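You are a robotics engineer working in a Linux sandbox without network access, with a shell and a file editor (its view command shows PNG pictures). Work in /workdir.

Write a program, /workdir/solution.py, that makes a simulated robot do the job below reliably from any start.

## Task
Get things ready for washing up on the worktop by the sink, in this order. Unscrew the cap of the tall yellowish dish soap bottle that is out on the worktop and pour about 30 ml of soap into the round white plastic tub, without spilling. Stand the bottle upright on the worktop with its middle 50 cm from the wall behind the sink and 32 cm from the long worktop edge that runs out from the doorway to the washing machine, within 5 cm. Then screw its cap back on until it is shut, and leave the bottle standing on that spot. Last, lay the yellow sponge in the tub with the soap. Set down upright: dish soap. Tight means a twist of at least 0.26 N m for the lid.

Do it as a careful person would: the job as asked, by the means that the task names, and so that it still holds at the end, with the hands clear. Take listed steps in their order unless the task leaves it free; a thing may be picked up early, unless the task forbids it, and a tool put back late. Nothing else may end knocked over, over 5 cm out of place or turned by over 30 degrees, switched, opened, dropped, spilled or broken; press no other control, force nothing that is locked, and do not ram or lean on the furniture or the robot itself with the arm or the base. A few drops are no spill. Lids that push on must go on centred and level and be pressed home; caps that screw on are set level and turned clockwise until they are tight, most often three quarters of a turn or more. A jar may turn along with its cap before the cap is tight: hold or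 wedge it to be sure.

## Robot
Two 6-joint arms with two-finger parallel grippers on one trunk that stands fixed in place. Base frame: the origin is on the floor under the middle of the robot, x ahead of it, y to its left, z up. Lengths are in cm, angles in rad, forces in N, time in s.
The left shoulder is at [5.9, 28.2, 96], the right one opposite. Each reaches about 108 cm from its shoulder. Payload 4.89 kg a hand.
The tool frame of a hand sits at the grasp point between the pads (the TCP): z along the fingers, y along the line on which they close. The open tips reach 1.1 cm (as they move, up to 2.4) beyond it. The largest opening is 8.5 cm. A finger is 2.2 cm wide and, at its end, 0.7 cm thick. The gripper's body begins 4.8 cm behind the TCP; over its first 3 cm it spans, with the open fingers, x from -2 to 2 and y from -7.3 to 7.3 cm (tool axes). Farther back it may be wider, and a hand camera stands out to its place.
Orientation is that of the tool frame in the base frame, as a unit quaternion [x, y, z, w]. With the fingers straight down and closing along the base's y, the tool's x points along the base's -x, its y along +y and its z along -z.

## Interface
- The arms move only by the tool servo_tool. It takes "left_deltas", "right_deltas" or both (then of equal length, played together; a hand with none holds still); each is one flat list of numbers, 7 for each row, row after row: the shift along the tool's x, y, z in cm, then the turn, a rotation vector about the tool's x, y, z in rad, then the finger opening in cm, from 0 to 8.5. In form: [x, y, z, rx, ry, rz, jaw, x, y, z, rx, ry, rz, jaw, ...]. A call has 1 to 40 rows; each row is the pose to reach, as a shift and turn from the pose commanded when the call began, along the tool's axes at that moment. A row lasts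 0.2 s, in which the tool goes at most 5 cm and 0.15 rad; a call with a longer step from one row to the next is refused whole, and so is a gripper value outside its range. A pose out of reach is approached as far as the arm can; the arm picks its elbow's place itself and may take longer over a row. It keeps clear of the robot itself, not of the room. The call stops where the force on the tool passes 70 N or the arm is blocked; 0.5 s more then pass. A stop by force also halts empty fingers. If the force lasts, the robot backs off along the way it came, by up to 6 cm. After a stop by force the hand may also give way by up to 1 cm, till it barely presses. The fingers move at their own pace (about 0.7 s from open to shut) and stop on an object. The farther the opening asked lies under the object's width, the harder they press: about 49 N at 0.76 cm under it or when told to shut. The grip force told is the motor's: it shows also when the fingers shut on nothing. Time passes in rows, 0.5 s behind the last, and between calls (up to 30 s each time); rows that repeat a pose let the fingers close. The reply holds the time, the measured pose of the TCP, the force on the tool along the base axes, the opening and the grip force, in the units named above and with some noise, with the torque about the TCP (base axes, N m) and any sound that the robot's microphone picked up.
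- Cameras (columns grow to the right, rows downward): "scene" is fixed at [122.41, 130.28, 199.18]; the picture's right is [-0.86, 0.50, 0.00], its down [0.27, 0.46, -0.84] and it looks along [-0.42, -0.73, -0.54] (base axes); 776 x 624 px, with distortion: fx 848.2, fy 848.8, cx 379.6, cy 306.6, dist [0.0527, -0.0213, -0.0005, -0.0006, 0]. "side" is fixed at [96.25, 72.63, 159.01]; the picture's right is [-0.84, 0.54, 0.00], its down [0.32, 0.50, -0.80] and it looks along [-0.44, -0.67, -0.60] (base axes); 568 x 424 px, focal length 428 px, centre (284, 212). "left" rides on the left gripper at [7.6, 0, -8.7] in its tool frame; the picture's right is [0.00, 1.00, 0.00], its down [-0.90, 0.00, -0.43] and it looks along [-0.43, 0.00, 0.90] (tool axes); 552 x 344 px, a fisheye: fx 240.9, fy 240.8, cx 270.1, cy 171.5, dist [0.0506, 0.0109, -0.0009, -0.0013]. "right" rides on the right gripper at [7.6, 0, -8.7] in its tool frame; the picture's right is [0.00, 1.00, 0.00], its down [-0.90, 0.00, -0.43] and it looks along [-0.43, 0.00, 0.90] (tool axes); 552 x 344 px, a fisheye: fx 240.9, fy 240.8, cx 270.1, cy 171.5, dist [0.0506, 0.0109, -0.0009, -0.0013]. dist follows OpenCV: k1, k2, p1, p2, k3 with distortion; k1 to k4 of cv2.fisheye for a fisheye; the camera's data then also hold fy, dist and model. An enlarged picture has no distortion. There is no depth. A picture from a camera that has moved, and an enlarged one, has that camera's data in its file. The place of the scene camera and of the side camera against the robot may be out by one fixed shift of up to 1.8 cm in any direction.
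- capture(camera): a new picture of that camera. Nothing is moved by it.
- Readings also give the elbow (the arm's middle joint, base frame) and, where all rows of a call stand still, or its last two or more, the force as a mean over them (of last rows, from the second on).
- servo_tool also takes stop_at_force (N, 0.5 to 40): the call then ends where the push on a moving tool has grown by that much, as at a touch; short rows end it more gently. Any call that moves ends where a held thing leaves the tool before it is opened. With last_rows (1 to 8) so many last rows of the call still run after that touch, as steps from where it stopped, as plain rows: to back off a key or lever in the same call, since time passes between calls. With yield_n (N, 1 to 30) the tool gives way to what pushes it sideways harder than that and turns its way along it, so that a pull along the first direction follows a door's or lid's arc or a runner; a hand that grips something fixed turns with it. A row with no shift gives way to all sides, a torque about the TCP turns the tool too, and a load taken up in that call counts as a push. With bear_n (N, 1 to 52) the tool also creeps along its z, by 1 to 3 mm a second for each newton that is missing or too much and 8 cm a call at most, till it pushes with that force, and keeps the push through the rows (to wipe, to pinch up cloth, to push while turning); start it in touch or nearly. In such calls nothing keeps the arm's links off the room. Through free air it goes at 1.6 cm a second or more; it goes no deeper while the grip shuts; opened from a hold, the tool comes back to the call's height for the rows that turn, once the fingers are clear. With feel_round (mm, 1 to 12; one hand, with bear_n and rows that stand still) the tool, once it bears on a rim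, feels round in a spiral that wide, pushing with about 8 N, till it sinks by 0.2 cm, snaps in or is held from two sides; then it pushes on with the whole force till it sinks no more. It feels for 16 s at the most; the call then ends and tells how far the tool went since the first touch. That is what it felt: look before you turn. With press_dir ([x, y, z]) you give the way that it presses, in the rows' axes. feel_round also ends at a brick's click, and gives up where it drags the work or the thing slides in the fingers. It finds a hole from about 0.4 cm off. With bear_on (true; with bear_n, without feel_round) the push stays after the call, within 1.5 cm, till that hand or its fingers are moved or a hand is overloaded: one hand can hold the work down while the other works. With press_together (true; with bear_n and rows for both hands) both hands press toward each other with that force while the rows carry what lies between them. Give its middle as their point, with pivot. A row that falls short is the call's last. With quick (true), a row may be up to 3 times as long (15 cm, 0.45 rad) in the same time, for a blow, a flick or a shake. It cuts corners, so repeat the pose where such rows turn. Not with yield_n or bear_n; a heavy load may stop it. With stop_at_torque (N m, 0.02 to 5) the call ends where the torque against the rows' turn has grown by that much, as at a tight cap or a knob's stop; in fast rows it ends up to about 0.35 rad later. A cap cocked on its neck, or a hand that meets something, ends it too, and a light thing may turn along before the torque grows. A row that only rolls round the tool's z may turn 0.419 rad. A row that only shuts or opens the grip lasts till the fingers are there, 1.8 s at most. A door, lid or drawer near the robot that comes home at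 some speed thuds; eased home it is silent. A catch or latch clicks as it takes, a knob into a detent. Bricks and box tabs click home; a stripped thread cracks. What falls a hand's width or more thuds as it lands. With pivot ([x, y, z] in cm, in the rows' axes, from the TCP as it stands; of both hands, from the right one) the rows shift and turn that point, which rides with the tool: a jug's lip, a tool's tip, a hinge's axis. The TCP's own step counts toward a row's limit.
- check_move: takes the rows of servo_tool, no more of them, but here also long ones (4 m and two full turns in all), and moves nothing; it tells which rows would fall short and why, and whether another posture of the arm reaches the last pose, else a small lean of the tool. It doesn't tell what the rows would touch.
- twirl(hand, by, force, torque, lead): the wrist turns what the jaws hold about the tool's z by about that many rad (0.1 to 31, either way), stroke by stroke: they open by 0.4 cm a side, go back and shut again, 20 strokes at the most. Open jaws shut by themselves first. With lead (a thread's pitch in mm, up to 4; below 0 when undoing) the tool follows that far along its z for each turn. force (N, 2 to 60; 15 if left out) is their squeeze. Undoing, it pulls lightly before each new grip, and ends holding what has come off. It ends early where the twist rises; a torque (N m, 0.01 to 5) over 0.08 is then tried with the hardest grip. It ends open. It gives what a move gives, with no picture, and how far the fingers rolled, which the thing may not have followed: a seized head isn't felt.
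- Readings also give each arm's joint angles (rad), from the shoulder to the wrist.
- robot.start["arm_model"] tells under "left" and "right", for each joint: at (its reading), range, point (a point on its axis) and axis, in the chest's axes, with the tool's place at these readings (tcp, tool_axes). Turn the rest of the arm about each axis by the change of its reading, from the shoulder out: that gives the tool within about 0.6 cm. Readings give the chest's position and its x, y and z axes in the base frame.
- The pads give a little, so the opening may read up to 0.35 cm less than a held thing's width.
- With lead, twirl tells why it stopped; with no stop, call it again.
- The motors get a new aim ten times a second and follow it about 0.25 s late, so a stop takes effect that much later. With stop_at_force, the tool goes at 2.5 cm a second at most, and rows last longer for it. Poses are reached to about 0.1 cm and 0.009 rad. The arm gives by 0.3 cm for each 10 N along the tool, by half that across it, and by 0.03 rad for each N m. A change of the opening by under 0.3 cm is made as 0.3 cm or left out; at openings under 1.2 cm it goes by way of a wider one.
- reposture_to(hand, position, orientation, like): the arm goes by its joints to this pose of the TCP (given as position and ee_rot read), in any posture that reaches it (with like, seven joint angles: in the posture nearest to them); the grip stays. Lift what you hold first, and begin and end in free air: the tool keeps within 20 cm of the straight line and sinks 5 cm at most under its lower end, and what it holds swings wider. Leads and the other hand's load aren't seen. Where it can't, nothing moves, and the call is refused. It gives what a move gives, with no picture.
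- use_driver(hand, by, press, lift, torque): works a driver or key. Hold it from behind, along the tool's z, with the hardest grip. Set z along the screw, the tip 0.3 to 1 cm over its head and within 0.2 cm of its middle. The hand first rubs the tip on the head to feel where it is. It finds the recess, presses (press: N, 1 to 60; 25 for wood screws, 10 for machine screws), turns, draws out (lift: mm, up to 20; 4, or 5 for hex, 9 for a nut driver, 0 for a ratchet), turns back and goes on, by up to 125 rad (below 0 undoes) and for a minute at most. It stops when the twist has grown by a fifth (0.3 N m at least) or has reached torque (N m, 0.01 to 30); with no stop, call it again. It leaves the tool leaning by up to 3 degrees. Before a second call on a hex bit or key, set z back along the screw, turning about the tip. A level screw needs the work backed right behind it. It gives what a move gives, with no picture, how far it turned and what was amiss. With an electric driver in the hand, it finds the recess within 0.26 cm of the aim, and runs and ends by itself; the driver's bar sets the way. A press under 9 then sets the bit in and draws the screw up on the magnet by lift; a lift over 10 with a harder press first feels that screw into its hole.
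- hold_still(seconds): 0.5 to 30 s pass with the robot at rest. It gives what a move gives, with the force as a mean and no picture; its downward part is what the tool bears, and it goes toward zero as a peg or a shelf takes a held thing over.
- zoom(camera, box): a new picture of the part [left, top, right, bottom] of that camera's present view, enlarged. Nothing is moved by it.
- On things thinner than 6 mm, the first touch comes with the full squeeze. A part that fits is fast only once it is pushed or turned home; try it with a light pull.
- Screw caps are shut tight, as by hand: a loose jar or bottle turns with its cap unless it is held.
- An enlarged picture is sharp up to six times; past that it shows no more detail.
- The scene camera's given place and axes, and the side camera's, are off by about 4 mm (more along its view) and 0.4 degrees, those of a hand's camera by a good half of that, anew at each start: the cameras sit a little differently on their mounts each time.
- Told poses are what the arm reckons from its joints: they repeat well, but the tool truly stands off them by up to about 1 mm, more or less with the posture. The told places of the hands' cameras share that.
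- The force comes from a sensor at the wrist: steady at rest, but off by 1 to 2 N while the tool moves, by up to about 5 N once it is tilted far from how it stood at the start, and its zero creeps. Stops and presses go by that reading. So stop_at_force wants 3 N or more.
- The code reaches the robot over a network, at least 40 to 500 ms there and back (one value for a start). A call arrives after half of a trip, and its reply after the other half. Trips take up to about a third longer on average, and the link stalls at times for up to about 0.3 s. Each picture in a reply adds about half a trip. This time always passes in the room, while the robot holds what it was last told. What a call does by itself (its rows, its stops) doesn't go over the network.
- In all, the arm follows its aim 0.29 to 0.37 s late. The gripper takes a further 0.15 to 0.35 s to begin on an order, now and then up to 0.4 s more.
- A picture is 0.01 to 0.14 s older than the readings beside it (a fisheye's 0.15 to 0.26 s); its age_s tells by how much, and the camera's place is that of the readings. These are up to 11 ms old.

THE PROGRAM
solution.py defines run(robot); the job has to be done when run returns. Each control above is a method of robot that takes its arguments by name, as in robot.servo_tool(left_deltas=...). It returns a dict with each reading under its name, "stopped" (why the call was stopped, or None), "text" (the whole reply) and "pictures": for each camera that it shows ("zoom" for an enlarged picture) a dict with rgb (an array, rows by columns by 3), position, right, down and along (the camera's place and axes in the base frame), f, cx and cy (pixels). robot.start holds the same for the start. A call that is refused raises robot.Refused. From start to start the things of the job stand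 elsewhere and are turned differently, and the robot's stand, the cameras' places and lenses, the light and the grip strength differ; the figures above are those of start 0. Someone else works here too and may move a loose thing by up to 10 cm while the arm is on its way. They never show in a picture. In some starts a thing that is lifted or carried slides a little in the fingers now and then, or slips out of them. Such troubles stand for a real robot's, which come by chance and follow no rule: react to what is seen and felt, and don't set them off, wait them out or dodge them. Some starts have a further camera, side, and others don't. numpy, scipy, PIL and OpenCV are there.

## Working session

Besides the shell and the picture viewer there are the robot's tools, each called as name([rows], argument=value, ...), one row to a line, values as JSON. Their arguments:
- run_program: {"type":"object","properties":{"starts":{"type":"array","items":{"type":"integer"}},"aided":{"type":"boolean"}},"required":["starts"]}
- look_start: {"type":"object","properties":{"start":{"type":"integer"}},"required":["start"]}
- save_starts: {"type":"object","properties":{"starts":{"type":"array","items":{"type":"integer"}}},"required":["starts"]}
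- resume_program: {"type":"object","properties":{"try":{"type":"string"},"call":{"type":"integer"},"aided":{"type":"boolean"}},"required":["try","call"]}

Start 0 reads:
time: 0.0
left_position: [38.11, 28.27, 135.96]
left_ee_rot: [0.0, 1.0, 0.0, -0.001]
left_force: [0.0, 0.0, 0.0]
left_torque: [0.0, 0.0, 0.0]
left_gripper_width: 8.51
left_grip_force: 0.1
left_joint angles: [0.01, -0.229, 0.0, 1.178, 0.949, 1.571, 0.01]
left_elbow: [-3.62, 41.4, 137.4]
right_position: [37.36, -10.55, 132.14]
right_ee_rot: [0.001, 1.0, 0.0, 0.0]
right_force: [0.0, 0.0, 0.0]
right_torque: [0.0, 0.0, 0.0]
right_gripper_width: 8.51
right_grip_force: 0.0
right_joint angles: [0.48, -0.059, 0.0, 1.155, 1.096, 1.571, 0.482]
right_elbow: [3.39, -42.5, 138.39]
chest position: [0.01, -0.02, 95.99]
chest axes: [[1.0, -0.0004, 0.0], [0.0004, 1.0, 0.0], [0.0, 0.0, 1.0]]
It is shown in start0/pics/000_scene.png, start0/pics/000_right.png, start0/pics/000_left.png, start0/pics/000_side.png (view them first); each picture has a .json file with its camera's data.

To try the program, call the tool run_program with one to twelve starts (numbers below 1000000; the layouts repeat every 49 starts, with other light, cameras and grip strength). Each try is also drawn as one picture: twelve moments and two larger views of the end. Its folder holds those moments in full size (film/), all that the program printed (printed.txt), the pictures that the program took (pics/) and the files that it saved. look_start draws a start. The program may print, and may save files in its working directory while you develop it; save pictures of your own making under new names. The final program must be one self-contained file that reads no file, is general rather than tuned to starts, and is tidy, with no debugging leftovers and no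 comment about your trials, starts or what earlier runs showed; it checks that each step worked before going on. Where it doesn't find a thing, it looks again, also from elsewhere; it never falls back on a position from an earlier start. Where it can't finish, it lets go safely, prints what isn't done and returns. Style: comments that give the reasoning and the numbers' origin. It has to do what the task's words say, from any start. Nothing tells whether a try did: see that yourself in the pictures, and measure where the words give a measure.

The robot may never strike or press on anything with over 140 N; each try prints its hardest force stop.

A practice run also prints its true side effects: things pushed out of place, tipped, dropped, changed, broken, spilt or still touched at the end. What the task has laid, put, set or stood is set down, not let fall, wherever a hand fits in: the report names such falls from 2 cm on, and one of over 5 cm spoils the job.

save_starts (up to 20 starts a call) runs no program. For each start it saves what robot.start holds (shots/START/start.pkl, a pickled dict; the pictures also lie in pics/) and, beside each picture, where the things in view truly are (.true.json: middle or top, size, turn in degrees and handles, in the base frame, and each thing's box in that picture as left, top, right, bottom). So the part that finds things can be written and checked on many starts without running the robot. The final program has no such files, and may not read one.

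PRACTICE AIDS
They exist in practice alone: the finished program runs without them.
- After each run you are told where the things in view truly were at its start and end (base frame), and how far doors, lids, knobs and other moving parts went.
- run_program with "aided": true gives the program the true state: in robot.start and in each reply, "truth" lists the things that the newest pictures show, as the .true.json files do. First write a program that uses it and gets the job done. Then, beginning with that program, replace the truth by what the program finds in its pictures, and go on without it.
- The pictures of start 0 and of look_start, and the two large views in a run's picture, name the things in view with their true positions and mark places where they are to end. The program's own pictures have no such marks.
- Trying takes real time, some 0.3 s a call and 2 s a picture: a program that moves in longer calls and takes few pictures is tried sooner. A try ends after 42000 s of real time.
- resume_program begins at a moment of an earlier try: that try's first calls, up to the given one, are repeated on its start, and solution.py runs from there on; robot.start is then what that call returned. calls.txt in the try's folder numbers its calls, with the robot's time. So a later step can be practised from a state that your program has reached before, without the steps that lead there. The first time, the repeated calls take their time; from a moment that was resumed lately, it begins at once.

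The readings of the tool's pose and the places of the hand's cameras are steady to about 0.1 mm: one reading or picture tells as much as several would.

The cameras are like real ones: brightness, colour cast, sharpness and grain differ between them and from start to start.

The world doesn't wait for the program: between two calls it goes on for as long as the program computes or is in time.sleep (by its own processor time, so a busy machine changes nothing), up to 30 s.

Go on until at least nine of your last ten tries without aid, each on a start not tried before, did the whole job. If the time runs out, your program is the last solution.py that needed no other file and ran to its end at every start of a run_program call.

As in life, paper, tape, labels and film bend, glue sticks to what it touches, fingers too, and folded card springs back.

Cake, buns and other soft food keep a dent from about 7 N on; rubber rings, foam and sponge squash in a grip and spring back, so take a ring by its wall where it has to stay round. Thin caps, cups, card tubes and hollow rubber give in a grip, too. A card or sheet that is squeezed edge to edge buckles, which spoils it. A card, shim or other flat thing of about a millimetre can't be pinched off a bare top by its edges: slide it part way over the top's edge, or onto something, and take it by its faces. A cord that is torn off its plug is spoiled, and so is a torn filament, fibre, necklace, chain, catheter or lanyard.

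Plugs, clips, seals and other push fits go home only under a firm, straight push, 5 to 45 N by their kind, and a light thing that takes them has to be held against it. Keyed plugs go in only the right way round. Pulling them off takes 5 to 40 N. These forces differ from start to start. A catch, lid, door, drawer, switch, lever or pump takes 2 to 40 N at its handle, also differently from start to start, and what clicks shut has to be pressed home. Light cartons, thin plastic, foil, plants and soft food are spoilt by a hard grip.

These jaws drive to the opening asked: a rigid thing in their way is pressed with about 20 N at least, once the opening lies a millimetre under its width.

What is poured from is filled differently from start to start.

```bash
cd /workdir; ls -laR . | head -60; nproc; free -g; python3 -c "import numpy, scipy, cv2, PIL; print(numpy.__version__, scipy.__version__, cv2.__version__, PIL.__version__)"; python3 --version
```

```text
.:
total 16
drwxr-xr-x  4 agent agent 4096 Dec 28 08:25 .
drwxr-xr-x 22 root  root  4096 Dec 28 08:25 ..
drwxr-xr-x  2 agent agent 4096 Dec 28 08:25 pics
drwxr-xr-x  3 agent agent 4096 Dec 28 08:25 start0

./pics:
total 8
drwxr-xr-x 2 agent agent 4096 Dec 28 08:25 .
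drwxr-xr-x 4 agent agent 4096 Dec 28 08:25 ..

./start0:
total 12
drwxr-xr-x 3 agent agent 4096 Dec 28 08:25 .
drwxr-xr-x 4 agent agent 4096 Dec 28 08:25 ..
drwxr-xr-x 2 agent agent 4096 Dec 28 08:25 pics

./start0/pics:
total 1500
drwxr-xr-x 2 agent agent   4096 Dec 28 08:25 .
drwxr-xr-x 3 agent agent   4096 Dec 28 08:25 ..
-rw-r--r-- 1 agent agent    272 Jan  1  1970 000_left.json
-rw-r--r-- 1 agent agent 241818 Jan  1  1970 000_left.png
-rw-r--r-- 1 agent agent    272 Jan  1  1970 000_right.json
-rw-r--r-- 1 agent agent 265951 Jan  1  1970 000_right.png
-rw-r--r-- 1 agent agent    278 Jan  1  1970 000_scene.json
-rw-r--r-- 1 agent agent 616485 Jan  1  1970 000_scene.png
-rw-r--r-- 1 agent agent    195 Jan  1  1970 000_side.json
-rw-r--r-- 1 agent agent 378242 Jan  1  1970 000_side.png
2
               total        used        free      shared  buff/cache   available
Mem:               3           0           3           0           0           3
Swap:              0           0           0
2.3.5 1.16.1 4.12.0 12.3.0
Python 3.13.15
```

View /workdir/start0/pics/000_scene.png

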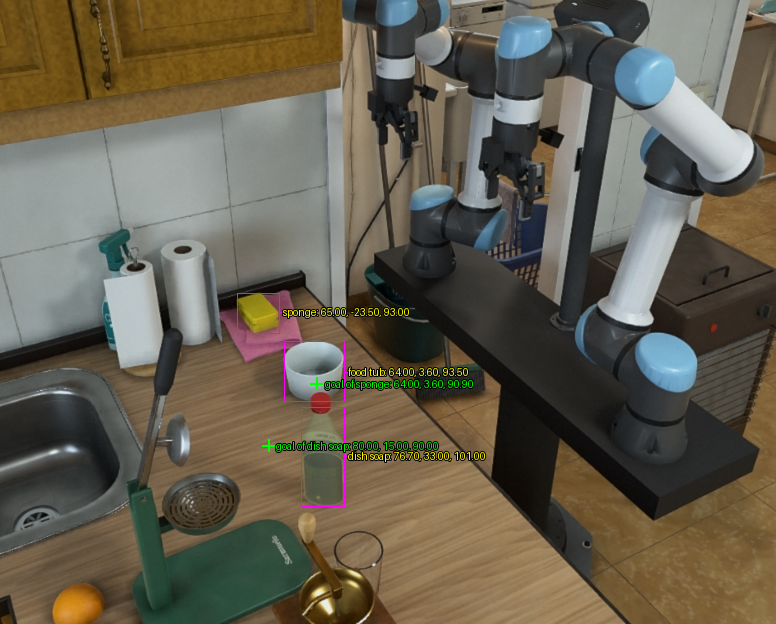

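View /workdir/start0/pics/000_right.png

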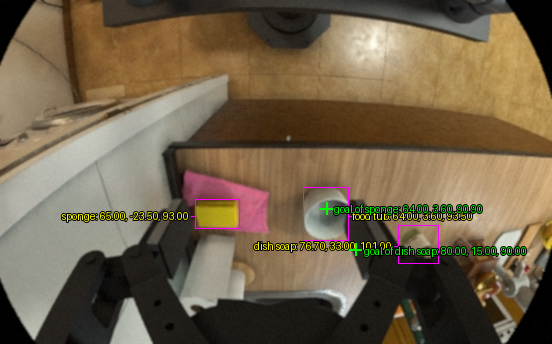

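View /workdir/start0/pics/000_left.png

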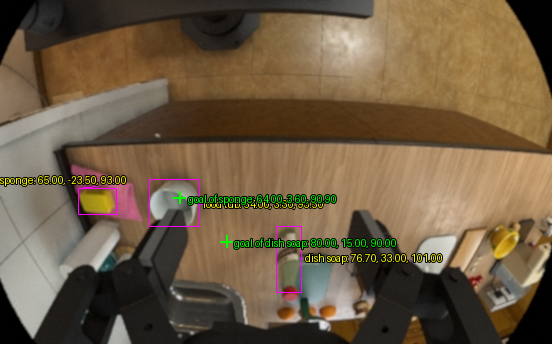

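View /workdir/start0/pics/000_side.png

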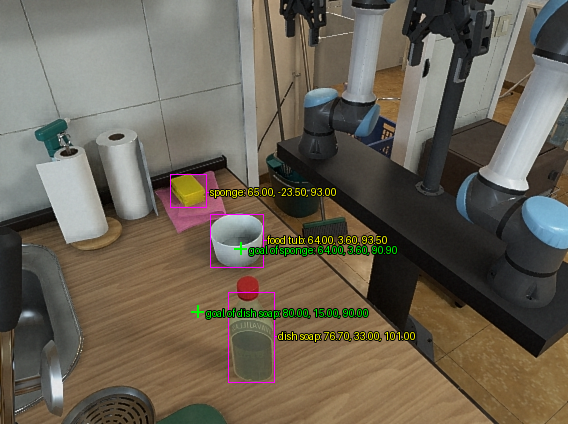

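save_starts(starts=[0,1,2,3,4,5,6,7,8,9,10,11,12,13,14,15,16,17,18,19])

```text
shots/0: start.pkl, pics/000_scene.true.json, pics/000_right.true.json, pics/000_left.true.json, pics/000_side.true.json
shots/1: start.pkl, pics/000_scene.true.json, pics/000_right.true.json, pics/000_left.true.json, pics/000_side.true.json
shots/2: start.pkl, pics/000_scene.true.json, pics/000_right.true.json, pics/000_left.true.json, pics/000_side.true.json
shots/3: start.pkl, pics/000_scene.true.json, pics/000_right.true.json, pics/000_left.true.json, pics/000_side.true.json
shots/4: start.pkl, pics/000_scene.true.json, pics/000_right.true.json, pics/000_left.true.json, pics/000_side.true.json
shots/5: start.pkl, pics/000_scene.true.json, pics/000_right.true.json, pics/000_left.true.json, pics/000_side.true.json
shots/6: start.pkl, pics/000_scene.true.json, pics/000_right.true.json, pics/000_left.true.json, pics/000_side.true.json
shots/7: start.pkl, pics/000_scene.true.json, pics/000_right.true.json, pics/000_left.true.json, pics/000_side.true.json
shots/8: start.pkl, pics/000_scene.true.json, pics/000_right.true.json, pics/000_left.true.json, pics/000_side.true.json
shots/9: start.pkl, pics/000_scene.true.json, pics/000_right.true.json, pics/000_left.true.json, pics/000_side.true.json
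shots/10: start.pkl, pics/000_scene.true.json, pics/000_right.true.json, pics/000_left.true.json, pics/000_side.true.json
shots/11: start.pkl, pics/000_scene.true.json, pics/000_right.true.json, pics/000_left.true.json, pics/000_side.true.json
shots/12: start.pkl, pics/000_scene.true.json, pics/000_right.true.json, pics/000_left.true.json, pics/000_side.true.json
shots/13: start.pkl, pics/000_scene.true.json, pics/000_right.true.json, pics/000_left.true.json, pics/000_side.true.json
shots/14: start.pkl, pics/000_scene.true.json, pics/000_right.true.json, pics/000_left.true.json, pics/000_side.true.json
shots/15: start.pkl, pics/000_scene.true.json, pics/000_right.true.json, pics/000_left.true.json, pics/000_side.true.json
shots/16: start.pkl, pics/000_scene.true.json, pics/000_right.true.json, pics/000_left.true.json, pics/000_side.true.json
shots/17: start.pkl, pics/000_scene.true.json, pics/000_right.true.json, pics/000_left.true.json, pics/000_side.true.json
shots/18: start.pkl, pics/000_scene.true.json, pics/000_right.true.json, pics/000_left.true.json, pics/000_side.true.json
shots/19: start.pkl, pics/000_scene.true.json, pics/000_right.true.json, pics/000_left.true.json, pics/000_side.true.json
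```

```bash
cd /workdir; cat start0/pics/*.json; ls -R shots | head -40
```

```text
{"position": [30.66, 28.33, 144.71], "right": [0.0015, 1.0, -0.0011], "down": [0.9034, -0.0009, 0.4289], "along": [0.4289, -0.0016, -0.9034], "f": 240.9, "cx": 270.1, "cy": 171.5, "fy": 240.8, "dist": [0.0506, 0.0109, -0.0009, -0.0013], "model": "fisheye", "age_s": 0.243}{"position": [29.78, -10.55, 140.75], "right": [0.002, 1.0, -0.0011], "down": [0.9025, -0.0014, 0.4308], "along": [0.4308, -0.0019, -0.9025], "f": 240.9, "cx": 270.1, "cy": 171.5, "fy": 240.8, "dist": [0.0506, 0.0109, -0.0009, -0.0013], "model": "fisheye", "age_s": 0.151}{"position": [122.41, 130.28, 199.18], "right": [-0.8646, 0.5024, 0.0], "down": [0.2699, 0.4645, -0.8434], "along": [-0.4237, -0.7293, -0.5373], "f": 848.2, "cx": 379.6, "cy": 306.6, "fy": 848.8, "dist": [0.0527, -0.0213, -0.0005, -0.0006, 0], "model": "radial", "age_s": 0.085}{"position": [96.25, 72.63, 159.01], "right": [-0.8393, 0.5437, 0.0], "down": [0.3247, 0.5013, -0.802], "along": [-0.4361, -0.6731, -0.5973], "f": 428.1, "cx": 284.0, "cy": 212.0, "age_s": 0.084}shots:
0
1
10
11
12
13
14
15
16
17
18
19
2
3
4
5
6
7
8
9

shots/0:
pics
start.pkl

shots/0/pics:
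000_left.json
000_left.png
000_left.true.json
000_right.json
000_right.png
000_right.true.json
000_scene.json
000_scene.png
000_scene.true.json
000_side.json
000_side.png
000_side.true.json
```

```bash
cd /workdir; cat shots/0/pics/000_scene.true.json; echo; python3 -c "
import pickle
s=pickle.load(open('shots/0/start.pkl','rb'))
for k,v in s.items():
    if k=='pictures':
        for c,p in v.items(): print(c,{a:(b if a!='rgb' else b.shape) for a,b in p.items()})
    else: print(k,repr(v))
"
```

```text
{"time_s": 0.0, "things": [{"name": "dish soap", "centre": [76.7, 33.0, 101.0], "size": [7.2, 4.3, 22.0], "yaw": -43.0, "tilt": 0, "foot_top_z": [90.0, 112.0], "box": [301, 407, 344, 506]}, {"name": "food tub", "centre": [64.0, 3.6, 93.5], "size": [12.0, 11.4, 7.0], "yaw": -30.0, "tilt": 0, "foot_top_z": [90.0, 97.0], "box": [284, 341, 344, 401]}, {"name": "sink side worktop", "top": [74.0, 6.0, 90.0], "size": [44.0, 34.0], "yaw": 180.0}, {"name": "sponge", "centre": [65.0, -23.5, 93.0], "corners": [[62.1, -28.2, 93.8], [67.9, -28.2, 92.2], [67.8, -18.7, 93.8], [62.0, -18.8, 93.8]], "top_z": 94.9, "box": [237, 293, 279, 333]}]}
stopped None
text 'time: 0.0\nleft_position: [38.11, 28.27, 135.96]\nleft_ee_rot: [0.0, 1.0, 0.0, -0.001]\nleft_force: [0.0, 0.0, 0.0]\nleft_torque: [0.0, 0.0, 0.0]\nleft_gripper_width: 8.51\nleft_grip_force: 0.1\nleft_joint angles: [0.01, -0.229, 0.0, 1.178, 0.949, 1.571, 0.01]\nleft_elbow: [-3.62, 41.4, 137.4]\nright_position: [37.36, -10.55, 132.14]\nright_ee_rot: [0.001, 1.0, 0.0, 0.0]\nright_force: [0.0, 0.0, 0.0]\nright_torque: [0.0, 0.0, 0.0]\nright_gripper_width: 8.51\nright_grip_force: 0.0\nright_joint angles: [0.48, -0.059, 0.0, 1.155, 1.096, 1.571, 0.482]\nright_elbow: [3.39, -42.5, 138.39]\nchest position: [0.01, -0.02, 95.99]\nchest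 axes: [[1.0, -0.0004, 0.0], [0.0004, 1.0, 0.0], [0.0, 0.0, 1.0]]'
time 0.0
left_position [38.11, 28.27, 135.96]
left_ee_rot [0.0, 1.0, 0.0, -0.001]
left_force [0.0, 0.0, 0.0]
left_torque [0.0, 0.0, 0.0]
left_gripper_width 8.51
left_grip_force 0.1
left_joint angles [0.01, -0.229, 0.0, 1.178, 0.949, 1.571, 0.01]
left_elbow [-3.62, 41.4, 137.4]
right_position [37.36, -10.55, 132.14]
right_ee_rot [0.001, 1.0, 0.0, 0.0]
right_force [0.0, 0.0, 0.0]
right_torque [0.0, 0.0, 0.0]
right_gripper_width 8.51
right_grip_force 0.0
right_joint angles [0.48, -0.059, 0.0, 1.155, 1.096, 1.571, 0.482]
right_elbow [3.39, -42.5, 138.39]
chest position [0.01, -0.02, 95.99]
chest axes [[1.0, -0.0004, 0.0], [0.0004, 1.0, 0.0], [0.0, 0.0, 1.0]]
scene {'position': array([122.41, 130.28, 199.18]), 'right': array([-0.8646,  0.5024,  0.    ]), 'down': array([ 0.2699,  0.4645, -0.8434]), 'along': array([-0.4237, -0.7293, -0.5373]), 'f': 848.2, 'cx': 379.6, 'cy': 306.6, 'fy': 848.8, 'dist': array([ 0.0527, -0.0213, -0.0005, -0.0006,  0.    ]), 'model': 'radial', 'age_s': 0.085, 'rgb': (624, 776, 3)}
right {'position': array([ 29.78, -10.55, 140.75]), 'right': array([ 0.002 ,  1.    , -0.0011]), 'down': array([ 0.9025, -0.0014,  0.4308]), 'along': array([ 0.4308, -0.0019, -0.9025]), 'f': 240.9, 'cx': 270.1, 'cy': 171.5, 'fy': 240.8, 'dist': array([ 0.0506,  0.0109, -0.0009, -0.0013]), 'model': 'fisheye', 'age_s': 0.151, 'rgb': (344, 552, 3)}
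left {'position': array([ 30.66,  28.33, 144.71]), 'right': array([ 0.0015,  1.    , -0.0011]), 'down': array([ 9.034e-01, -9.000e-04,  4.289e-01]), 'along': array([ 0.4289, -0.0016, -0.9034]), 'f': 240.9, 'cx': 270.1, 'cy': 171.5, 'fy': 240.8, 'dist': array([ 0.0506,  0.0109, -0.0009, -0.0013]), 'model': 'fisheye', 'age_s': 0.243, 'rgb': (344, 552, 3)}
side {'position': array([ 96.25,  72.63, 159.01]), 'right': array([-0.8393,  0.5437,  0.    ]), 'down': array([ 0.3247,  0.5013, -0.802 ]), 'along': array([-0.4361, -0.6731, -0.5973]), 'f': 428.1, 'cx': 284.0, 'cy': 212.0, 'age_s': 0.084, 'rgb': (424, 568, 3)}
arm_model {'left': {'at': [0.01012, -0.22811, 0.0, 1.17862, 0.94859, 1.57062, 0.01012], 'range': [[-2.96706, 2.96706], [-1.65806, 1.95477], [0.0, 0.0], [0.03491, 2.86234], [-1.15192, 4.76475], [-2.96706, 2.96706], [-3.05433, 3.05433]], 'point': [[6.0, 42.0, 0.0], [5.86, 28.2, 0.0], [5.86, 28.2, 0.0], [-3.62, 41.4, 41.4], [28.27, 41.08, 64.19], [28.15, 28.38, 64.19], [38.13, 28.27, 54.17]], 'axis': [[0.0, 0.0, -1.0], [0.0101, 0.9999, 0.0], [0.0, 0.0, 0.0], [0.0101, 0.9999, 0.0], [-0.0101, -0.9999, 0.0], [0.9999, -0.0101, -0.0019], [0.0019, 0.0001, 1.0]], 'slides': [False, False, False, False, False, False, False], 'tcp': [38.1, 28.27, 39.96], 'tool_axes': [[-1.0, 0.0, 0.0019], [0.0, 1.0, -0.0001], [-0.0019, -0.0001, -1.0]]}, 'right': {'at': [0.48049, -0.05917, 0.0, 1.15488, 1.09589, 1.57097, 0.48101], 'range': [[-2.96706, 2.96706], [-1.65806, 1.95477], [0.0, 0.0], [0.03491, 2.86234], [-1.15192, 4.76475], [-2.96706, 2.96706], [-3.05433, 3.05433]], 'point': [[6.0, -42.0, 0.0], [-0.38, -29.76, 0.0], [-0.38, -29.76, 0.0], [3.45, -42.54, 42.43], [34.36, -26.43, 60.36], [28.49, -15.17, 60.36], [37.36, -10.55, 50.36]], 'axis': [[0.0, 0.0, 1.0], [-0.4622, 0.8868, 0.0], [0.0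, 0.0, 0.0], [-0.4622, 0.8868, 0.0], [0.4622, -0.8868, 0.0], [-0.8868, -0.4622, -0.0001], [0.0002, -0.0001, -1.0]], 'slides': [False, False, False, False, False, False, False], 'tcp': [37.36, -10.55, 36.15], 'tool_axes': [[-1.0, 0.0005, -0.0002], [0.0005, 1.0, -0.0001], [0.0002, -0.0001, -1.0]]}}
```

save_starts(starts=[20,21,22,23,24,25,26,27,28,29,30,31,32,33,34,35,36,37,38,39])

```text
shots/20: start.pkl, pics/000_scene.true.json, pics/000_right.true.json, pics/000_left.true.json, pics/000_side.true.json
shots/21: start.pkl, pics/000_scene.true.json, pics/000_right.true.json, pics/000_left.true.json, pics/000_side.true.json
shots/22: start.pkl, pics/000_scene.true.json, pics/000_right.true.json, pics/000_left.true.json, pics/000_side.true.json
shots/23: start.pkl, pics/000_scene.true.json, pics/000_right.true.json, pics/000_left.true.json, pics/000_side.true.json
shots/24: start.pkl, pics/000_scene.true.json, pics/000_right.true.json, pics/000_left.true.json, pics/000_side.true.json
shots/25: start.pkl, pics/000_scene.true.json, pics/000_right.true.json, pics/000_left.true.json, pics/000_side.true.json
shots/26: start.pkl, pics/000_scene.true.json, pics/000_right.true.json, pics/000_left.true.json, pics/000_side.true.json
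shots/27: start.pkl, pics/000_scene.true.json, pics/000_right.true.json, pics/000_left.true.json, pics/000_side.true.json
shots/28: start.pkl, pics/000_scene.true.json, pics/000_right.true.json, pics/000_left.true.json, pics/000_side.true.json
shots/29: start.pkl, pics/000_scene.true.json, pics/000_right.true.json, pics/000_left.true.json, pics/000_side.true.json
shots/30: start.pkl, pics/000_scene.true.json, pics/000_right.true.json, pics/000_left.true.json, pics/000_side.true.json
shots/31: start.pkl, pics/000_scene.true.json, pics/000_right.true.json, pics/000_left.true.json, pics/000_side.true.json
shots/32: start.pkl, pics/000_scene.true.json, pics/000_right.true.json, pics/000_left.true.json, pics/000_side.true.json
shots/33: start.pkl, pics/000_scene.true.json, pics/000_right.true.json, pics/000_left.true.json, pics/000_side.true.json
shots/34: start.pkl, pics/000_scene.true.json, pics/000_right.true.json, pics/000_left.true.json, pics/000_side.true.json
shots/35: start.pkl, pics/000_scene.true.json, pics/000_right.true.json, pics/000_left.true.json, pics/000_side.true.json
shots/36: start.pkl, pics/000_scene.true.json, pics/000_right.true.json, pics/000_left.true.json, pics/000_side.true.json
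shots/37: start.pkl, pics/000_scene.true.json, pics/000_right.true.json, pics/000_left.true.json, pics/000_side.true.json
shots/38: start.pkl, pics/000_scene.true.json, pics/000_right.true.json, pics/000_left.true.json, pics/000_side.true.json
shots/39: start.pkl, pics/000_scene.true.json, pics/000_right.true.json, pics/000_left.true.json, pics/000_side.true.json
```

```bash
cd /workdir; mkdir -p dev; cat > dev/overview.py <<'E'
import pickle, json, numpy as np
from PIL import Image
for i in range(40):
    s=pickle.load(open(f'shots/{i}/start.pkl','rb'))
    th={}
    for c in s['pictures']:
        for t in json.load(open(f'shots/{i}/pics/000_{c}.true.json'))['things']: th[t['name']]=t
    b=th.get('dish soap',{});t=th.get('food tub',{});sp=th.get('sponge',{});w=th.get('sink side worktop',{})
    print(i,list(s['pictures']),'B',b.get('centre'),b.get('size'),b.get('yaw'),'T',t.get('centre'),t.get('size'),t.get('yaw'),'S',sp.get('centre'),'W',w.get('top'),w.get('yaw'),[k for k in th if k not in('dish soap','food tub','sponge','sink side worktop')])
for i in range(40):
    s=pickle.load(open(f'shots/{i}/start.pkl','rb'))
    print(i,s['left_position'],s['right_position'],s['left_ee_rot'],s['right_ee_rot'],s['chest position'],s['pictures']['scene']['position'],s['pictures']['scene']['rgb'].shape,s['pictures']['scene']['f'],s['pictures']['side']['position'],s['pictures']['side']['rgb'].shape,s['pictures']['left']['rgb'].shape,s['pictures']['left']['f'],s['pictures']['left'].get('model'))
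E
python3 dev/overview.py
```

```text
0 ['scene', 'right', 'left', 'side'] B [76.7, 33.0, 101.0] [7.2, 4.3, 22.0] -43.0 T [64.0, 3.6, 93.5] [12.0, 11.4, 7.0] -30.0 S [65.0, -23.5, 93.0] W [74.0, 6.0, 90.0] 180.0 []
1 ['scene', 'right', 'left', 'side'] B [72.4, 34.6, 101.0] [7.2, 4.3, 22.0] -133.0 T [67.9, -11.4, 93.5] [12.0, 11.4, 7.0] -88.0 S [65.0, -33.5, 93.0] W [74.0, -4.0, 90.0] 180.0 ['lid']
2 ['scene', 'right', 'left', 'side'] B [60.3, 23.2, 101.0] [7.2, 4.3, 22.0] 170.0 T [84.7, -12.2, 93.5] [12.0, 11.4, 7.0] -88.0 S [70.0, -33.5, 93.0] W [79.0, -4.0, 90.0] 180.0 ['lid', 'cleaning cloth']
3 ['scene', 'right', 'left', 'side'] B [74.9, 35.1, 101.0] [7.2, 4.3, 22.0] 78.0 T [59.8, 0.5, 93.5] [12.0, 11.4, 7.0] 111.0 S [65.0, -23.5, 93.0] W [74.0, 6.0, 90.0] 180.0 ['lid']
4 ['scene', 'right', 'left', 'side'] B [79.4, 29.9, 101.0] [7.2, 4.3, 22.0] -139.0 T [70.9, 8.8, 93.5] [12.0, 11.4, 7.0] 148.0 S [70.0, -33.5, 93.0] W [79.0, -4.0, 90.0] 180.0 []
5 ['scene', 'right', 'left', 'side'] B [68.3, 32.7, 101.0] [7.2, 4.3, 22.0] 10.0 T [67.3, -9.5, 93.5] [12.0, 11.4, 7.0] 15.0 S [60.0, -33.5, 93.0] W [69.0, -4.0, 90.0] 180.0 ['lid']
6 ['scene', 'right', 'left', 'side'] B [52.4, 21.5, 101.0] [7.2, 4.3, 22.0] -100.0 T [59.9, 1.7, 93.5] [12.0, 11.4, 7.0] 148.0 S [65.0, -33.5, 93.0] W [74.0, -4.0, 90.0] 180.0 ['lid', 'cleaning cloth']
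7 ['scene', 'right', 'left', 'side'] B [69.4, 30.7, 101.0] [7.2, 4.3, 22.0] 106.0 T [54.4, 0.7, 93.5] [12.0, 11.4, 7.0] 6.0 S [60.0, -28.5, 93.0] W [69.0, 1.0, 90.0] 180.0 ['lid']
8 ['scene', 'right', 'left', 'side'] B [74.2, 36.8, 101.0] [7.2, 4.3, 22.0] 110.0 T [59.7, -4.3, 93.5] [12.0, 11.4, 7.0] 155.0 S [70.0, -33.5, 93.0] W [79.0, -4.0, 90.0] 180.0 ['lid', 'cleaning cloth']
9 ['scene', 'right', 'left', 'side'] B [66.3, 29.8, 101.0] [7.2, 4.3, 22.0] -134.0 T [58.9, -7.4, 93.5] [12.0, 11.4, 7.0] 113.0 S [60.0, -28.5, 93.0] W [69.0, 1.0, 90.0] 180.0 ['lid']
10 ['scene', 'right', 'left', 'side'] B [78.5, 31.0, 101.0] [7.2, 4.3, 22.0] -178.0 T [85.1, -10.0, 93.5] [12.0, 11.4, 7.0] 23.0 S [65.0, -28.5, 93.0] W [74.0, 1.0, 90.0] -180.0 []
11 ['scene', 'right', 'left', 'side'] B [76.6, 35.1, 101.0] [7.2, 4.3, 22.0] 59.0 T [94.1, 9.9, 93.5] [12.0, 11.4, 7.0] -41.0 S [65.0, -23.5, 93.0] W [74.0, 6.0, 90.0] 180.0 ['cleaning cloth']
12 ['scene', 'right', 'left', 'side'] B [70.9, 41.3, 101.0] [7.2, 4.3, 22.0] 175.0 T [66.3, 3.9, 93.5] [12.0, 11.4, 7.0] -85.0 S [65.0, -23.5, 93.0] W [74.0, 6.0, 90.0] 180.0 ['lid']
13 ['scene', 'right', 'left', 'side'] B [71.9, 36.9, 101.0] [7.2, 4.3, 22.0] -77.0 T [64.5, 8.7, 93.5] [12.0, 11.4, 7.0] -69.0 S [70.0, -33.5, 93.0] W [79.0, -4.0, 90.0] 180.0 []
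14 ['scene', 'right', 'left', 'side'] B [66.0, 28.7, 101.0] [7.2, 4.3, 22.0] 107.0 T [80.1, -9.2, 93.5] [12.0, 11.4, 7.0] 0.0 S [65.0, -33.5, 93.0] W [74.0, -4.0, 90.0] 180.0 ['lid', 'water glass', 'coffee mill crank']
15 ['scene', 'right', 'left', 'side'] B [51.1, 41.5, 101.0] [7.2, 4.3, 22.0] 54.0 T [77.2, -9.4, 93.5] [12.0, 11.4, 7.0] 178.0 S [60.0, -28.5, 93.0] W [69.0, 1.0, 90.0] 180.0 ['lid', 'cleaning cloth']
16 ['scene', 'right', 'left', 'side'] B [75.1, 42.8, 101.0] [7.2, 4.3, 22.0] 83.0 T [60.5, 8.3, 93.5] [12.0, 11.4, 7.0] 123.0 S [70.0, -23.5, 93.0] W [79.0, 6.0, 90.0] 180.0 []
17 ['scene', 'right', 'left', 'side'] B [70.9, 32.1, 101.0] [7.2, 4.3, 22.0] 143.0 T [49.5, -4.9, 93.5] [12.0, 11.4, 7.0] -107.0 S [60.0, -28.5, 93.0] W [69.0, 1.0, 90.0] 180.0 ['lid']
18 ['scene', 'right', 'left', 'side'] B [54.2, 35.0, 101.0] [7.2, 4.3, 22.0] 92.0 T [63.1, -1.6, 93.5] [12.0, 11.4, 7.0] 134.0 S [65.0, -33.5, 93.0] W [74.0, -4.0, 90.0] 180.0 ['lid', 'cleaning cloth']
19 ['scene', 'right', 'left', 'side'] B [78.9, 34.3, 101.0] [7.2, 4.3, 22.0] -117.0 T [60.2, 7.5, 93.5] [12.0, 11.4, 7.0] -108.0 S [65.0, -33.5, 93.0] W [74.0, -4.0, 90.0] -180.0 ['lid']
20 ['scene', 'right', 'left', 'side'] B [68.4, 47.9, 101.0] [7.2, 4.3, 22.0] 83.0 T [87.7, -5.0, 93.5] [12.0, 11.4, 7.0] 119.0 S [65.0, -23.5, 93.0] W [74.0, 6.0, 90.0] 180.0 ['lid']
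21 ['scene', 'right', 'left', 'side'] B [70.5, 33.2, 101.0] [7.2, 4.3, 22.0] 87.0 T [81.0, -8.2, 93.5] [12.0, 11.4, 7.0] -174.0 S [65.0, -33.5, 93.0] W [74.0, -4.0, 90.0] 180.0 ['lid', 'cleaning cloth']
22 ['scene', 'right', 'left', 'side'] B [60.6, 31.2, 101.0] [7.2, 4.3, 22.0] 0.0 T [85.9, -4.5, 93.5] [12.0, 11.4, 7.0] -113.0 S [65.0, -28.5, 93.0] W [74.0, 1.0, 90.0] 180.0 ['lid']
23 ['scene', 'right', 'left', 'side'] B [63.0, 29.4, 101.0] [7.2, 4.3, 22.0] -22.0 T [85.2, -22.9, 93.5] [12.0, 11.4, 7.0] 1.0 S [55.0, -38.5, 93.0] W [64.0, -9.0, 90.0] 180.0 ['lid']
24 ['scene', 'right', 'left', 'side'] B [62.6, 36.9, 101.0] [7.2, 4.3, 22.0] -88.0 T [49.7, -6.6, 93.5] [12.0, 11.4, 7.0] 108.0 S [59.9, -43.5, 93.0] W [69.0, -14.0, 90.0] 180.0 ['lid']
25 ['scene', 'right', 'left', 'side'] B [70.2, 40.8, 101.0] [7.2, 4.3, 22.0] -100.0 T [87.7, -3.7, 93.5] [12.0, 11.4, 7.0] 110.0 S [70.0, -28.5, 93.0] W [79.0, 1.0, 90.0] 180.0 ['lid']
26 ['scene', 'right', 'left', 'side'] B [58.3, 27.0, 101.0] [7.2, 4.3, 22.0] -99.0 T [71.6, 5.1, 93.5] [12.0, 11.4, 7.0] -2.0 S [70.0, -28.5, 93.0] W [79.0, 1.0, 90.0] 180.0 ['lid']
27 ['scene', 'right', 'left', 'side'] B [66.5, 59.3, 101.0] [7.2, 4.3, 22.0] -138.0 T [54.6, 17.5, 93.5] [12.0, 11.4, 7.0] -30.0 S [65.0, -23.5, 93.0] W [74.0, 6.0, 90.0] 180.0 ['lid']
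28 ['scene', 'right', 'left', 'side'] B [79.4, 31.8, 101.0] [7.2, 4.3, 22.0] -6.0 T [66.8, -2.6, 93.5] [12.0, 11.4, 7.0] -90.0 S [65.0, -28.5, 93.0] W [74.0, 1.0, 90.0] 180.0 []
29 ['scene', 'right', 'left', 'side'] B [72.6, 31.8, 101.0] [7.2, 4.3, 22.0] -21.0 T [63.9, 4.0, 93.5] [12.0, 11.4, 7.0] -4.0 S [70.0, -28.5, 93.0] W [79.0, 1.0, 90.0] 180.0 ['lid']
30 ['scene', 'right', 'left', 'side'] B [76.1, 48.7, 101.0] [7.2, 4.3, 22.0] 116.0 T [70.9, -6.4, 93.5] [12.0, 11.4, 7.0] -110.0 S [70.0, -33.5, 93.0] W [79.0, -4.0, 90.0] 180.0 []
31 ['scene', 'right', 'left', 'side'] B [59.8, 47.3, 101.0] [7.2, 4.3, 22.0] 129.0 T [64.6, -1.7, 93.5] [12.0, 11.4, 7.0] 33.0 S [70.0, -23.5, 93.0] W [79.0, 6.0, 90.0] 180.0 ['lid']
32 ['scene', 'right', 'left', 'side'] B [72.5, 34.5, 101.0] [7.2, 4.3, 22.0] -38.0 T [60.2, 1.8, 93.5] [12.0, 11.4, 7.0] 15.0 S [65.0, -28.5, 93.0] W [74.0, 1.0, 90.0] 180.0 ['lid']
33 ['scene', 'right', 'left', 'side'] B [60.3, 52.7, 101.0] [7.2, 4.3, 22.0] 30.0 T [63.2, -6.5, 93.5] [12.0, 11.4, 7.0] -51.0 S [65.0, -28.5, 93.0] W [74.0, 1.0, 90.0] -180.0 []
34 ['scene', 'right', 'left', 'side'] B [61.5, 46.7, 101.0] [7.2, 4.3, 22.0] -92.0 T [66.2, -0.3, 93.5] [12.0, 11.4, 7.0] 169.0 S [65.0, -23.5, 93.0] W [74.0, 6.0, 90.0] 180.0 ['lid', 'cleaning cloth']
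35 ['scene', 'right', 'left', 'side'] B [63.1, 37.6, 101.0] [7.2, 4.3, 22.0] -48.0 T [59.1, 0.5, 93.5] [12.0, 11.4, 7.0] 123.0 S [65.0, -33.5, 93.0] W [74.0, -4.0, 90.0] 180.0 ['lid']
36 ['scene', 'right', 'left', 'side'] B [62.9, 30.9, 101.0] [7.2, 4.3, 22.0] -143.0 T [60.9, 12.4, 93.5] [12.0, 11.4, 7.0] -116.0 S [60.0, -28.5, 93.0] W [69.0, 1.0, 90.0] 180.0 ['lid', 'cleaning cloth']
37 ['scene', 'right', 'left', 'side'] B [73.8, 20.4, 101.0] [7.2, 4.3, 22.0] -52.0 T [65.4, 0.7, 93.5] [12.0, 11.4, 7.0] -118.0 S [65.0, -33.5, 93.0] W [74.0, -4.0, 90.0] 180.0 ['cleaning cloth']
38 ['scene', 'right', 'left', 'side'] B [53.0, 35.2, 101.0] [7.2, 4.3, 22.0] 162.0 T [58.0, 11.8, 93.5] [12.0, 11.4, 7.0] 25.0 S [65.0, -23.5, 93.0] W [74.0, 6.0, 90.0] -180.0 ['lid', 'cleaning cloth']
39 ['scene', 'right', 'left', 'side'] B [61.4, 26.7, 101.0] [7.2, 4.3, 22.0] -87.0 T [54.5, -3.3, 93.5] [12.0, 11.4, 7.0] -39.0 S [60.0, -28.5, 93.0] W [69.0, 1.0, 90.0] 180.0 ['lid']
0 [38.11, 28.27, 135.96] [37.36, -10.55, 132.14] [0.0, 1.0, 0.0, -0.001] [0.001, 1.0, 0.0, 0.0] [0.01, -0.02, 95.99] [122.41 130.28 199.18] (624, 776, 3) 848.2 [ 96.25  72.63 159.01] (424, 568, 3) (344, 552, 3) 240.9 fisheye
1 [43.23, 19.51, 123.1] [37.3, -10.69, 129.65] [0.001, 1.0, 0.0, -0.001] [0.001, 1.0, 0.0, 0.0] [-0.0, -0.0, 95.98] [140.8   11.82 153.43] (624, 776, 3) 649.4 [ 57.51  76.7  153.48] (424, 568, 3) (344, 552, 3) 240.9 fisheye
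2 [50.44, 24.46, 123.08] [45.01, -15.05, 123.08] [0.001, 1.0, 0.0, 0.0] [0.001, 1.0, 0.0, 0.0] [-0.01, -0.01, 95.99] [ 93.98  65.11 164.77] (624, 776, 3) 737.0 [115.78 122.38 207.96] (424, 568, 3) (344, 552, 3) 240.9 fisheye
3 [46.06, 38.49, 128.06] [37.76, -9.03, 128.18] [0.0, 1.0, 0.001, 0.001] [0.001, 1.0, 0.0, 0.002] [-0.01, -0.02, 96.0] [157.96  14.96 188.95] (624, 776, 3) 848.2 [ 81.57  57.65 179.82] (424, 568, 3) (344, 552, 3) 240.9 fisheye
4 [33.85, 66.29, 126.17] [37.62, -9.38, 129.8] [0.001, 1.0, 0.0, 0.0] [0.0, 1.0, 0.0, 0.0] [0.0, -0.0, 96.0] [ 23.05 116.24 200.36] (624, 776, 3) 848.2 [146.26  18.36 182.18] (424, 568, 3) (344, 552, 3) 240.9 fisheye
5 [41.88, 22.22, 128.0] [36.55, -13.07, 127.26] [0.0, 1.0, 0.0, 0.0] [0.001, 1.0, 0.0, 0.0] [-0.01, -0.0, 95.99] [ 87.09  98.57 177.89] (624, 776, 3) 848.2 [ 42.93 133.32 199.52] (424, 568, 3) (344, 552, 3) 240.9 fisheye
6 [34.96, 16.84, 130.61] [45.29, -14.16, 123.11] [0.0, 1.0, -0.001, 0.0] [0.0, 1.0, 0.0, 0.001] [0.0, -0.01, 96.0] [148.74  40.39 190.17] (624, 776, 3) 848.2 [ 88.28  78.34 202.58] (424, 568, 3) (344, 552, 3) 240.9 fisheye
7 [39.05, 26.95, 128.85] [38.27, -6.16, 125.76] [0.0, 1.0, 0.0, 0.0] [-0.003, 1.0, 0.0, -0.001] [0.01, 0.01, 96.01] [188.83  33.8  202.93] (624, 776, 3) 848.2 [126.08  18.89 164.26] (424, 568, 3) (344, 552, 3) 240.9 fisheye
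8 [50.02, 25.26, 123.11] [45.49, -13.51, 123.19] [0.0, 1.0, 0.0, 0.0] [0.001, 1.0, 0.001, 0.002] [0.0, 0.02, 96.0] [155.03  60.55 174.58] (624, 776, 3) 848.2 [146.08 117.98 194.94] (424, 568, 3) (344, 552, 3) 240.9 fisheye
9 [50.34, 24.61, 123.11] [38.2, -6.87, 126.14] [0.001, 1.0, 0.0, 0.001] [0.0, 1.0, 0.0, 0.0] [0.01, 0.01, 96.01] [ 83.49  52.17 176.94] (624, 776, 3) 637.6 [ 13.05 126.63 198.32] (424, 568, 3) (344, 552, 3) 240.9 fisheye
10 [35.7, 15.27, 131.13] [35.86, -14.71, 133.63] [0.001, 1.0, 0.001, 0.001] [-0.001, 1.0, 0.001, -0.001] [0.0, -0.0, 96.0] [ 66.   137.06 198.85] (624, 776, 3) 848.2 [ 27.41  95.64 177.47] (424, 568, 3) (344, 552, 3) 240.9 fisheye
11 [32.44, 21.38, 132.54] [37.82, -8.47, 123.12] [0.001, 1.0, 0.0, 0.001] [0.0, 1.0, 0.0, 0.0] [-0.0, -0.01, 96.0] [133.02  11.24 167.64] (624, 776, 3) 570.7 [ 27.74  91.6  189.98] (424, 568, 3) (344, 552, 3) 240.9 fisheye
12 [39.97, 25.56, 129.27] [38.63, -3.53, 127.67] [0.0, 1.0, 0.0, 0.0] [0.0, 1.0, 0.001, 0.001] [0.0, 0.01, 95.98] [115.04 121.12 214.77] (624, 776, 3) 848.2 [126.24  33.66 166.5 ] (424, 568, 3) (344, 552, 3) 240.9 fisheye
13 [33.14, 20.11, 134.92] [38.45, -5.29, 123.08] [0.001, 1.0, 0.0, 0.0] [0.0, 1.0, 0.0, 0.0] [-0.01, -0.01, 96.0] [156.04  30.23 191.78] (624, 776, 3) 786.9 [ 76.53  96.04 191.74] (424, 568, 3) (344, 552, 3) 240.9 fisheye
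14 [51.06, 31.71, 123.08] [36.93, -11.86, 126.13] [0.0, 1.0, 0.0, 0.0] [0.0, 1.0, 0.0, 0.0] [0.01, -0.01, 96.01] [132.23   3.56 168.04] (624, 776, 3) 624.2 [ 62.27  69.93 211.3 ] (424, 568, 3) (344, 552, 3) 240.9 fisheye
15 [38.17, 28.22, 128.66] [37.2, -10.92, 123.1] [0.001, 1.0, 0.0, -0.001] [0.0, 1.0, 0.0, 0.0] [-0.02, 0.01, 96.01] [125.74  22.53 173.02] (624, 776, 3) 616.7 [ 68.45  61.16 186.83] (424, 568, 3) (344, 552, 3) 240.9 fisheye
16 [37.25, 29.35, 135.8] [38.11, -7.26, 129.3] [0.0, 1.0, 0.0, 0.0] [0.0, 1.0, 0.0, 0.0] [0.0, 0.01, 95.99] [167.79  27.24 179.86] (624, 776, 3) 807.1 [182.65  81.45 201.93] (424, 568, 3) (344, 552, 3) 240.9 fisheye
17 [40.35, 24.96, 128.18] [37.95, -7.97, 129.84] [-0.001, 1.0, -0.002, -0.001] [0.0, 1.0, 0.0, 0.0] [-0.01, 0.0, 95.98] [164.14  74.94 211.56] (624, 776, 3) 848.2 [ 82.61 129.24 211.59] (424, 568, 3) (344, 552, 3) 240.9 fisheye
18 [39.36, 26.38, 130.06] [45.47, -13.62, 123.12] [0.001, 1.0, -0.001, -0.001] [0.0, 1.0, 0.0, 0.0] [0.0, -0.0, 96.01] [135.93   4.71 168.44] (624, 776, 3) 651.4 [184.17  57.13 213.57] (424, 568, 3) (344, 552, 3) 240.9 fisheye
19 [39.65, 26.04, 128.16] [37.92, -8.19, 123.09] [0.0, 1.0, -0.001, 0.0] [0.0, 1.0, 0.0, 0.0] [-0.0, 0.01, 95.99] [127.29  14.2  170.67] (624, 776, 3) 624.6 [ 78.41  63.94 170.62] (424, 568, 3) (344, 552, 3) 240.9 fisheye
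20 [37.06, 29.63, 135.38] [38.44, -5.08, 128.49] [0.001, 1.0, 0.0, 0.0] [0.001, 1.0, 0.0, -0.001] [0.01, 0.01, 96.01] [149.25  38.66 198.39] (624, 776, 3) 837.8 [ 95.67  68.06 173.85] (424, 568, 3) (344, 552, 3) 240.9 fisheye
21 [41.49, 22.97, 126.44] [45.68, -12.86, 123.06] [0.001, 1.0, -0.001, -0.001] [0.001, 1.0, 0.0, -0.001] [-0.0, -0.01, 96.0] [164.57  32.22 179.8 ] (624, 776, 3) 848.2 [171.06  88.13 201.85] (424, 568, 3) (344, 552, 3) 240.9 fisheye
22 [32.95, 20.55, 131.3] [37.95, -7.87, 126.47] [0.0, 1.0, -0.001, 0.0] [0.002, 1.0, 0.0, -0.001] [0.01, -0.02, 96.01] [ 39.47  95.14 187.95] (624, 776, 3) 848.2 [116.45  42.61 169.79] (424, 568, 3) (344, 552, 3) 240.9 fisheye
23 [35.34, 16.02, 130.03] [36.65, -12.71, 131.65] [0.001, 1.0, 0.0, 0.0] [0.0, 1.0, 0.0, 0.0] [0.0, -0.01, 95.99] [ 88.34  49.91 180.65] (624, 776, 3) 632.8 [140.    24.28 207.08] (424, 568, 3) (344, 552, 3) 240.9 fisheye
24 [40.04, 25.43, 130.04] [37.6, -9.44, 123.05] [0.001, 1.0, 0.0, 0.001] [0.001, 1.0, 0.0, -0.001] [0.01, 0.0, 96.02] [150.67  45.01 183.  ] (624, 776, 3) 848.2 [147.53 102.07 205.34] (424, 568, 3) (344, 552, 3) 240.9 fisheye
25 [41.26, 23.38, 129.35] [38.35, -6.26, 128.57] [0.001, 1.0, 0.0, 0.0] [0.0, 1.0, -0.001, 0.0] [0.02, -0.02, 96.0] [137.7   23.64 163.12] (624, 776, 3) 610.1 [197.19  37.1  206.75] (424, 568, 3) (344, 552, 3) 240.9 fisheye
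26 [39.74, 25.87, 127.41] [36.92, -11.88, 127.24] [0.001, 1.0, 0.0, 0.0] [0.0, 1.0, 0.0, 0.0] [0.01, -0.01, 96.0] [109.43  32.84 184.09] (624, 776, 3) 563.5 [ 77.84  75.13 211.37] (424, 568, 3) (344, 552, 3) 240.9 fisheye
27 [41.72, 52.0, 125.62] [38.78, 0.66, 123.1] [0.002, 1.0, 0.001, 0.0] [0.001, 1.0, 0.001, 0.0] [-0.02, -0.0, 95.99] [148.87  24.71 206.41] (624, 776, 3) 848.2 [ 83.81  78.24 180.57] (424, 568, 3) (344, 552, 3) 240.9 fisheye
28 [33.87, 66.07, 125.48] [37.74, -8.96, 129.77] [0.001, 1.0, 0.0, 0.0] [0.001, 1.0, 0.0, 0.0] [0.01, -0.0, 96.0] [ 71.18  96.54 177.63] (624, 776, 3) 722.5 [ -3.    99.04 199.72] (424, 568, 3) (344, 552, 3) 240.9 fisheye
29 [48.92, 38.22, 126.69] [37.55, -10.13, 125.91] [0.001, 1.0, 0.0, 0.001] [0.002, 1.0, 0.0, 0.001] [0.0, 0.0, 96.0] [110.33  92.3  184.26] (624, 776, 3) 848.2 [133.7   28.05 163.45] (424, 568, 3) (344, 552, 3) 240.9 fisheye
30 [33.05, 20.47, 130.68] [38.44, -5.17, 128.32] [0.0, 1.0, 0.001, -0.001] [0.0, 1.0, 0.0, 0.0] [-0.01, 0.0, 96.0] [ 79.47  74.09 176.58] (624, 776, 3) 625.1 [143.98  61.57 198.7 ] (424, 568, 3) (344, 552, 3) 240.9 fisheye
31 [32.06, 21.89, 131.53] [38.7, -2.64, 123.1] [0.0, 1.0, 0.0, 0.0] [0.0, 1.0, 0.0, 0.0] [-0.0, -0.0, 96.02] [131.38  75.09 199.67] (624, 776, 3) 848.2 [189.36  60.46 211.66] (424, 568, 3) (344, 552, 3) 240.9 fisheye
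32 [40.19, 25.2, 129.65] [37.86, -8.46, 128.97] [0.0, 1.0, 0.0, 0.0] [0.0, 1.0, 0.0, 0.0] [0.0, -0.0, 95.98] [126.13 116.64 208.55] (624, 776, 3) 848.2 [108.69  39.99 176.11] (424, 568, 3) (344, 552, 3) 240.9 fisheye
33 [31.42, 22.79, 135.69] [38.21, -6.8, 130.62] [0.0, 1.0, 0.0, 0.0] [0.0, 1.0, 0.0, 0.0] [0.02, -0.01, 95.99] [ 76.62  77.54 176.87] (624, 776, 3) 635.7 [118.66  24.52 184.9 ] (424, 568, 3) (344, 552, 3) 240.9 fisheye
34 [36.32, 30.47, 132.8] [38.54, -4.19, 123.12] [0.001, 1.0, 0.0, 0.0] [0.0, 1.0, 0.0, 0.0] [0.01, 0.0, 95.99] [120.8   43.18 175.04] (624, 776, 3) 628.9 [ 58.05  90.06 208.69] (424, 568, 3) (344, 552, 3) 240.9 fisheye
35 [41.4, 23.14, 125.88] [37.53, -9.88, 127.25] [0.001, 1.0, -0.001, -0.001] [0.0, 1.0, 0.0, 0.0] [-0.02, 0.01, 96.0] [138.38  67.41 189.03] (624, 776, 3) 848.2 [127.37  -0.49 175.28] (424, 568, 3) (344, 552, 3) 240.9 fisheye
36 [32.23, 21.59, 133.24] [38.13, -7.35, 123.14] [0.0, 1.0, 0.0, 0.0] [0.001, 1.0, 0.001, 0.001] [0.02, 0.0, 95.99] [ 24.49  98.36 173.58] (624, 776, 3) 848.2 [102.5   96.8  173.63] (424, 568, 3) (344, 552, 3) 240.9 fisheye
37 [32.91, 20.64, 130.47] [45.38, -13.74, 123.14] [0.0, 1.0, 0.0, 0.0] [0.0, 1.0, 0.0, 0.001] [0.01, 0.01, 96.01] [116.17   8.15 182.14] (624, 776, 3) 594.6 [ 51.75  47.3  182.11] (424, 568, 3) (344, 552, 3) 240.9 fisheye
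38 [37.83, 28.51, 131.86] [37.85, -8.45, 123.09] [-0.001, 1.0, 0.0, -0.001] [0.0, 1.0, 0.0, 0.0] [0.01, 0.02, 96.0] [111.44  88.67 191.03] (624, 776, 3) 848.2 [128.24  23.59 168.86] (424, 568, 3) (344, 552, 3) 240.9 fisheye
39 [38.59, 27.54, 132.07] [37.16, -11.12, 128.47] [0.0, 1.0, 0.0, 0.0] [0.0, 1.0, 0.0, 0.0] [0.0, 0.01, 96.01] [152.4   23.45 187.69] (624, 776, 3) 848.2 [173.2   83.74 191.72] (424, 568, 3) (344, 552, 3) 240.9 fisheye
```

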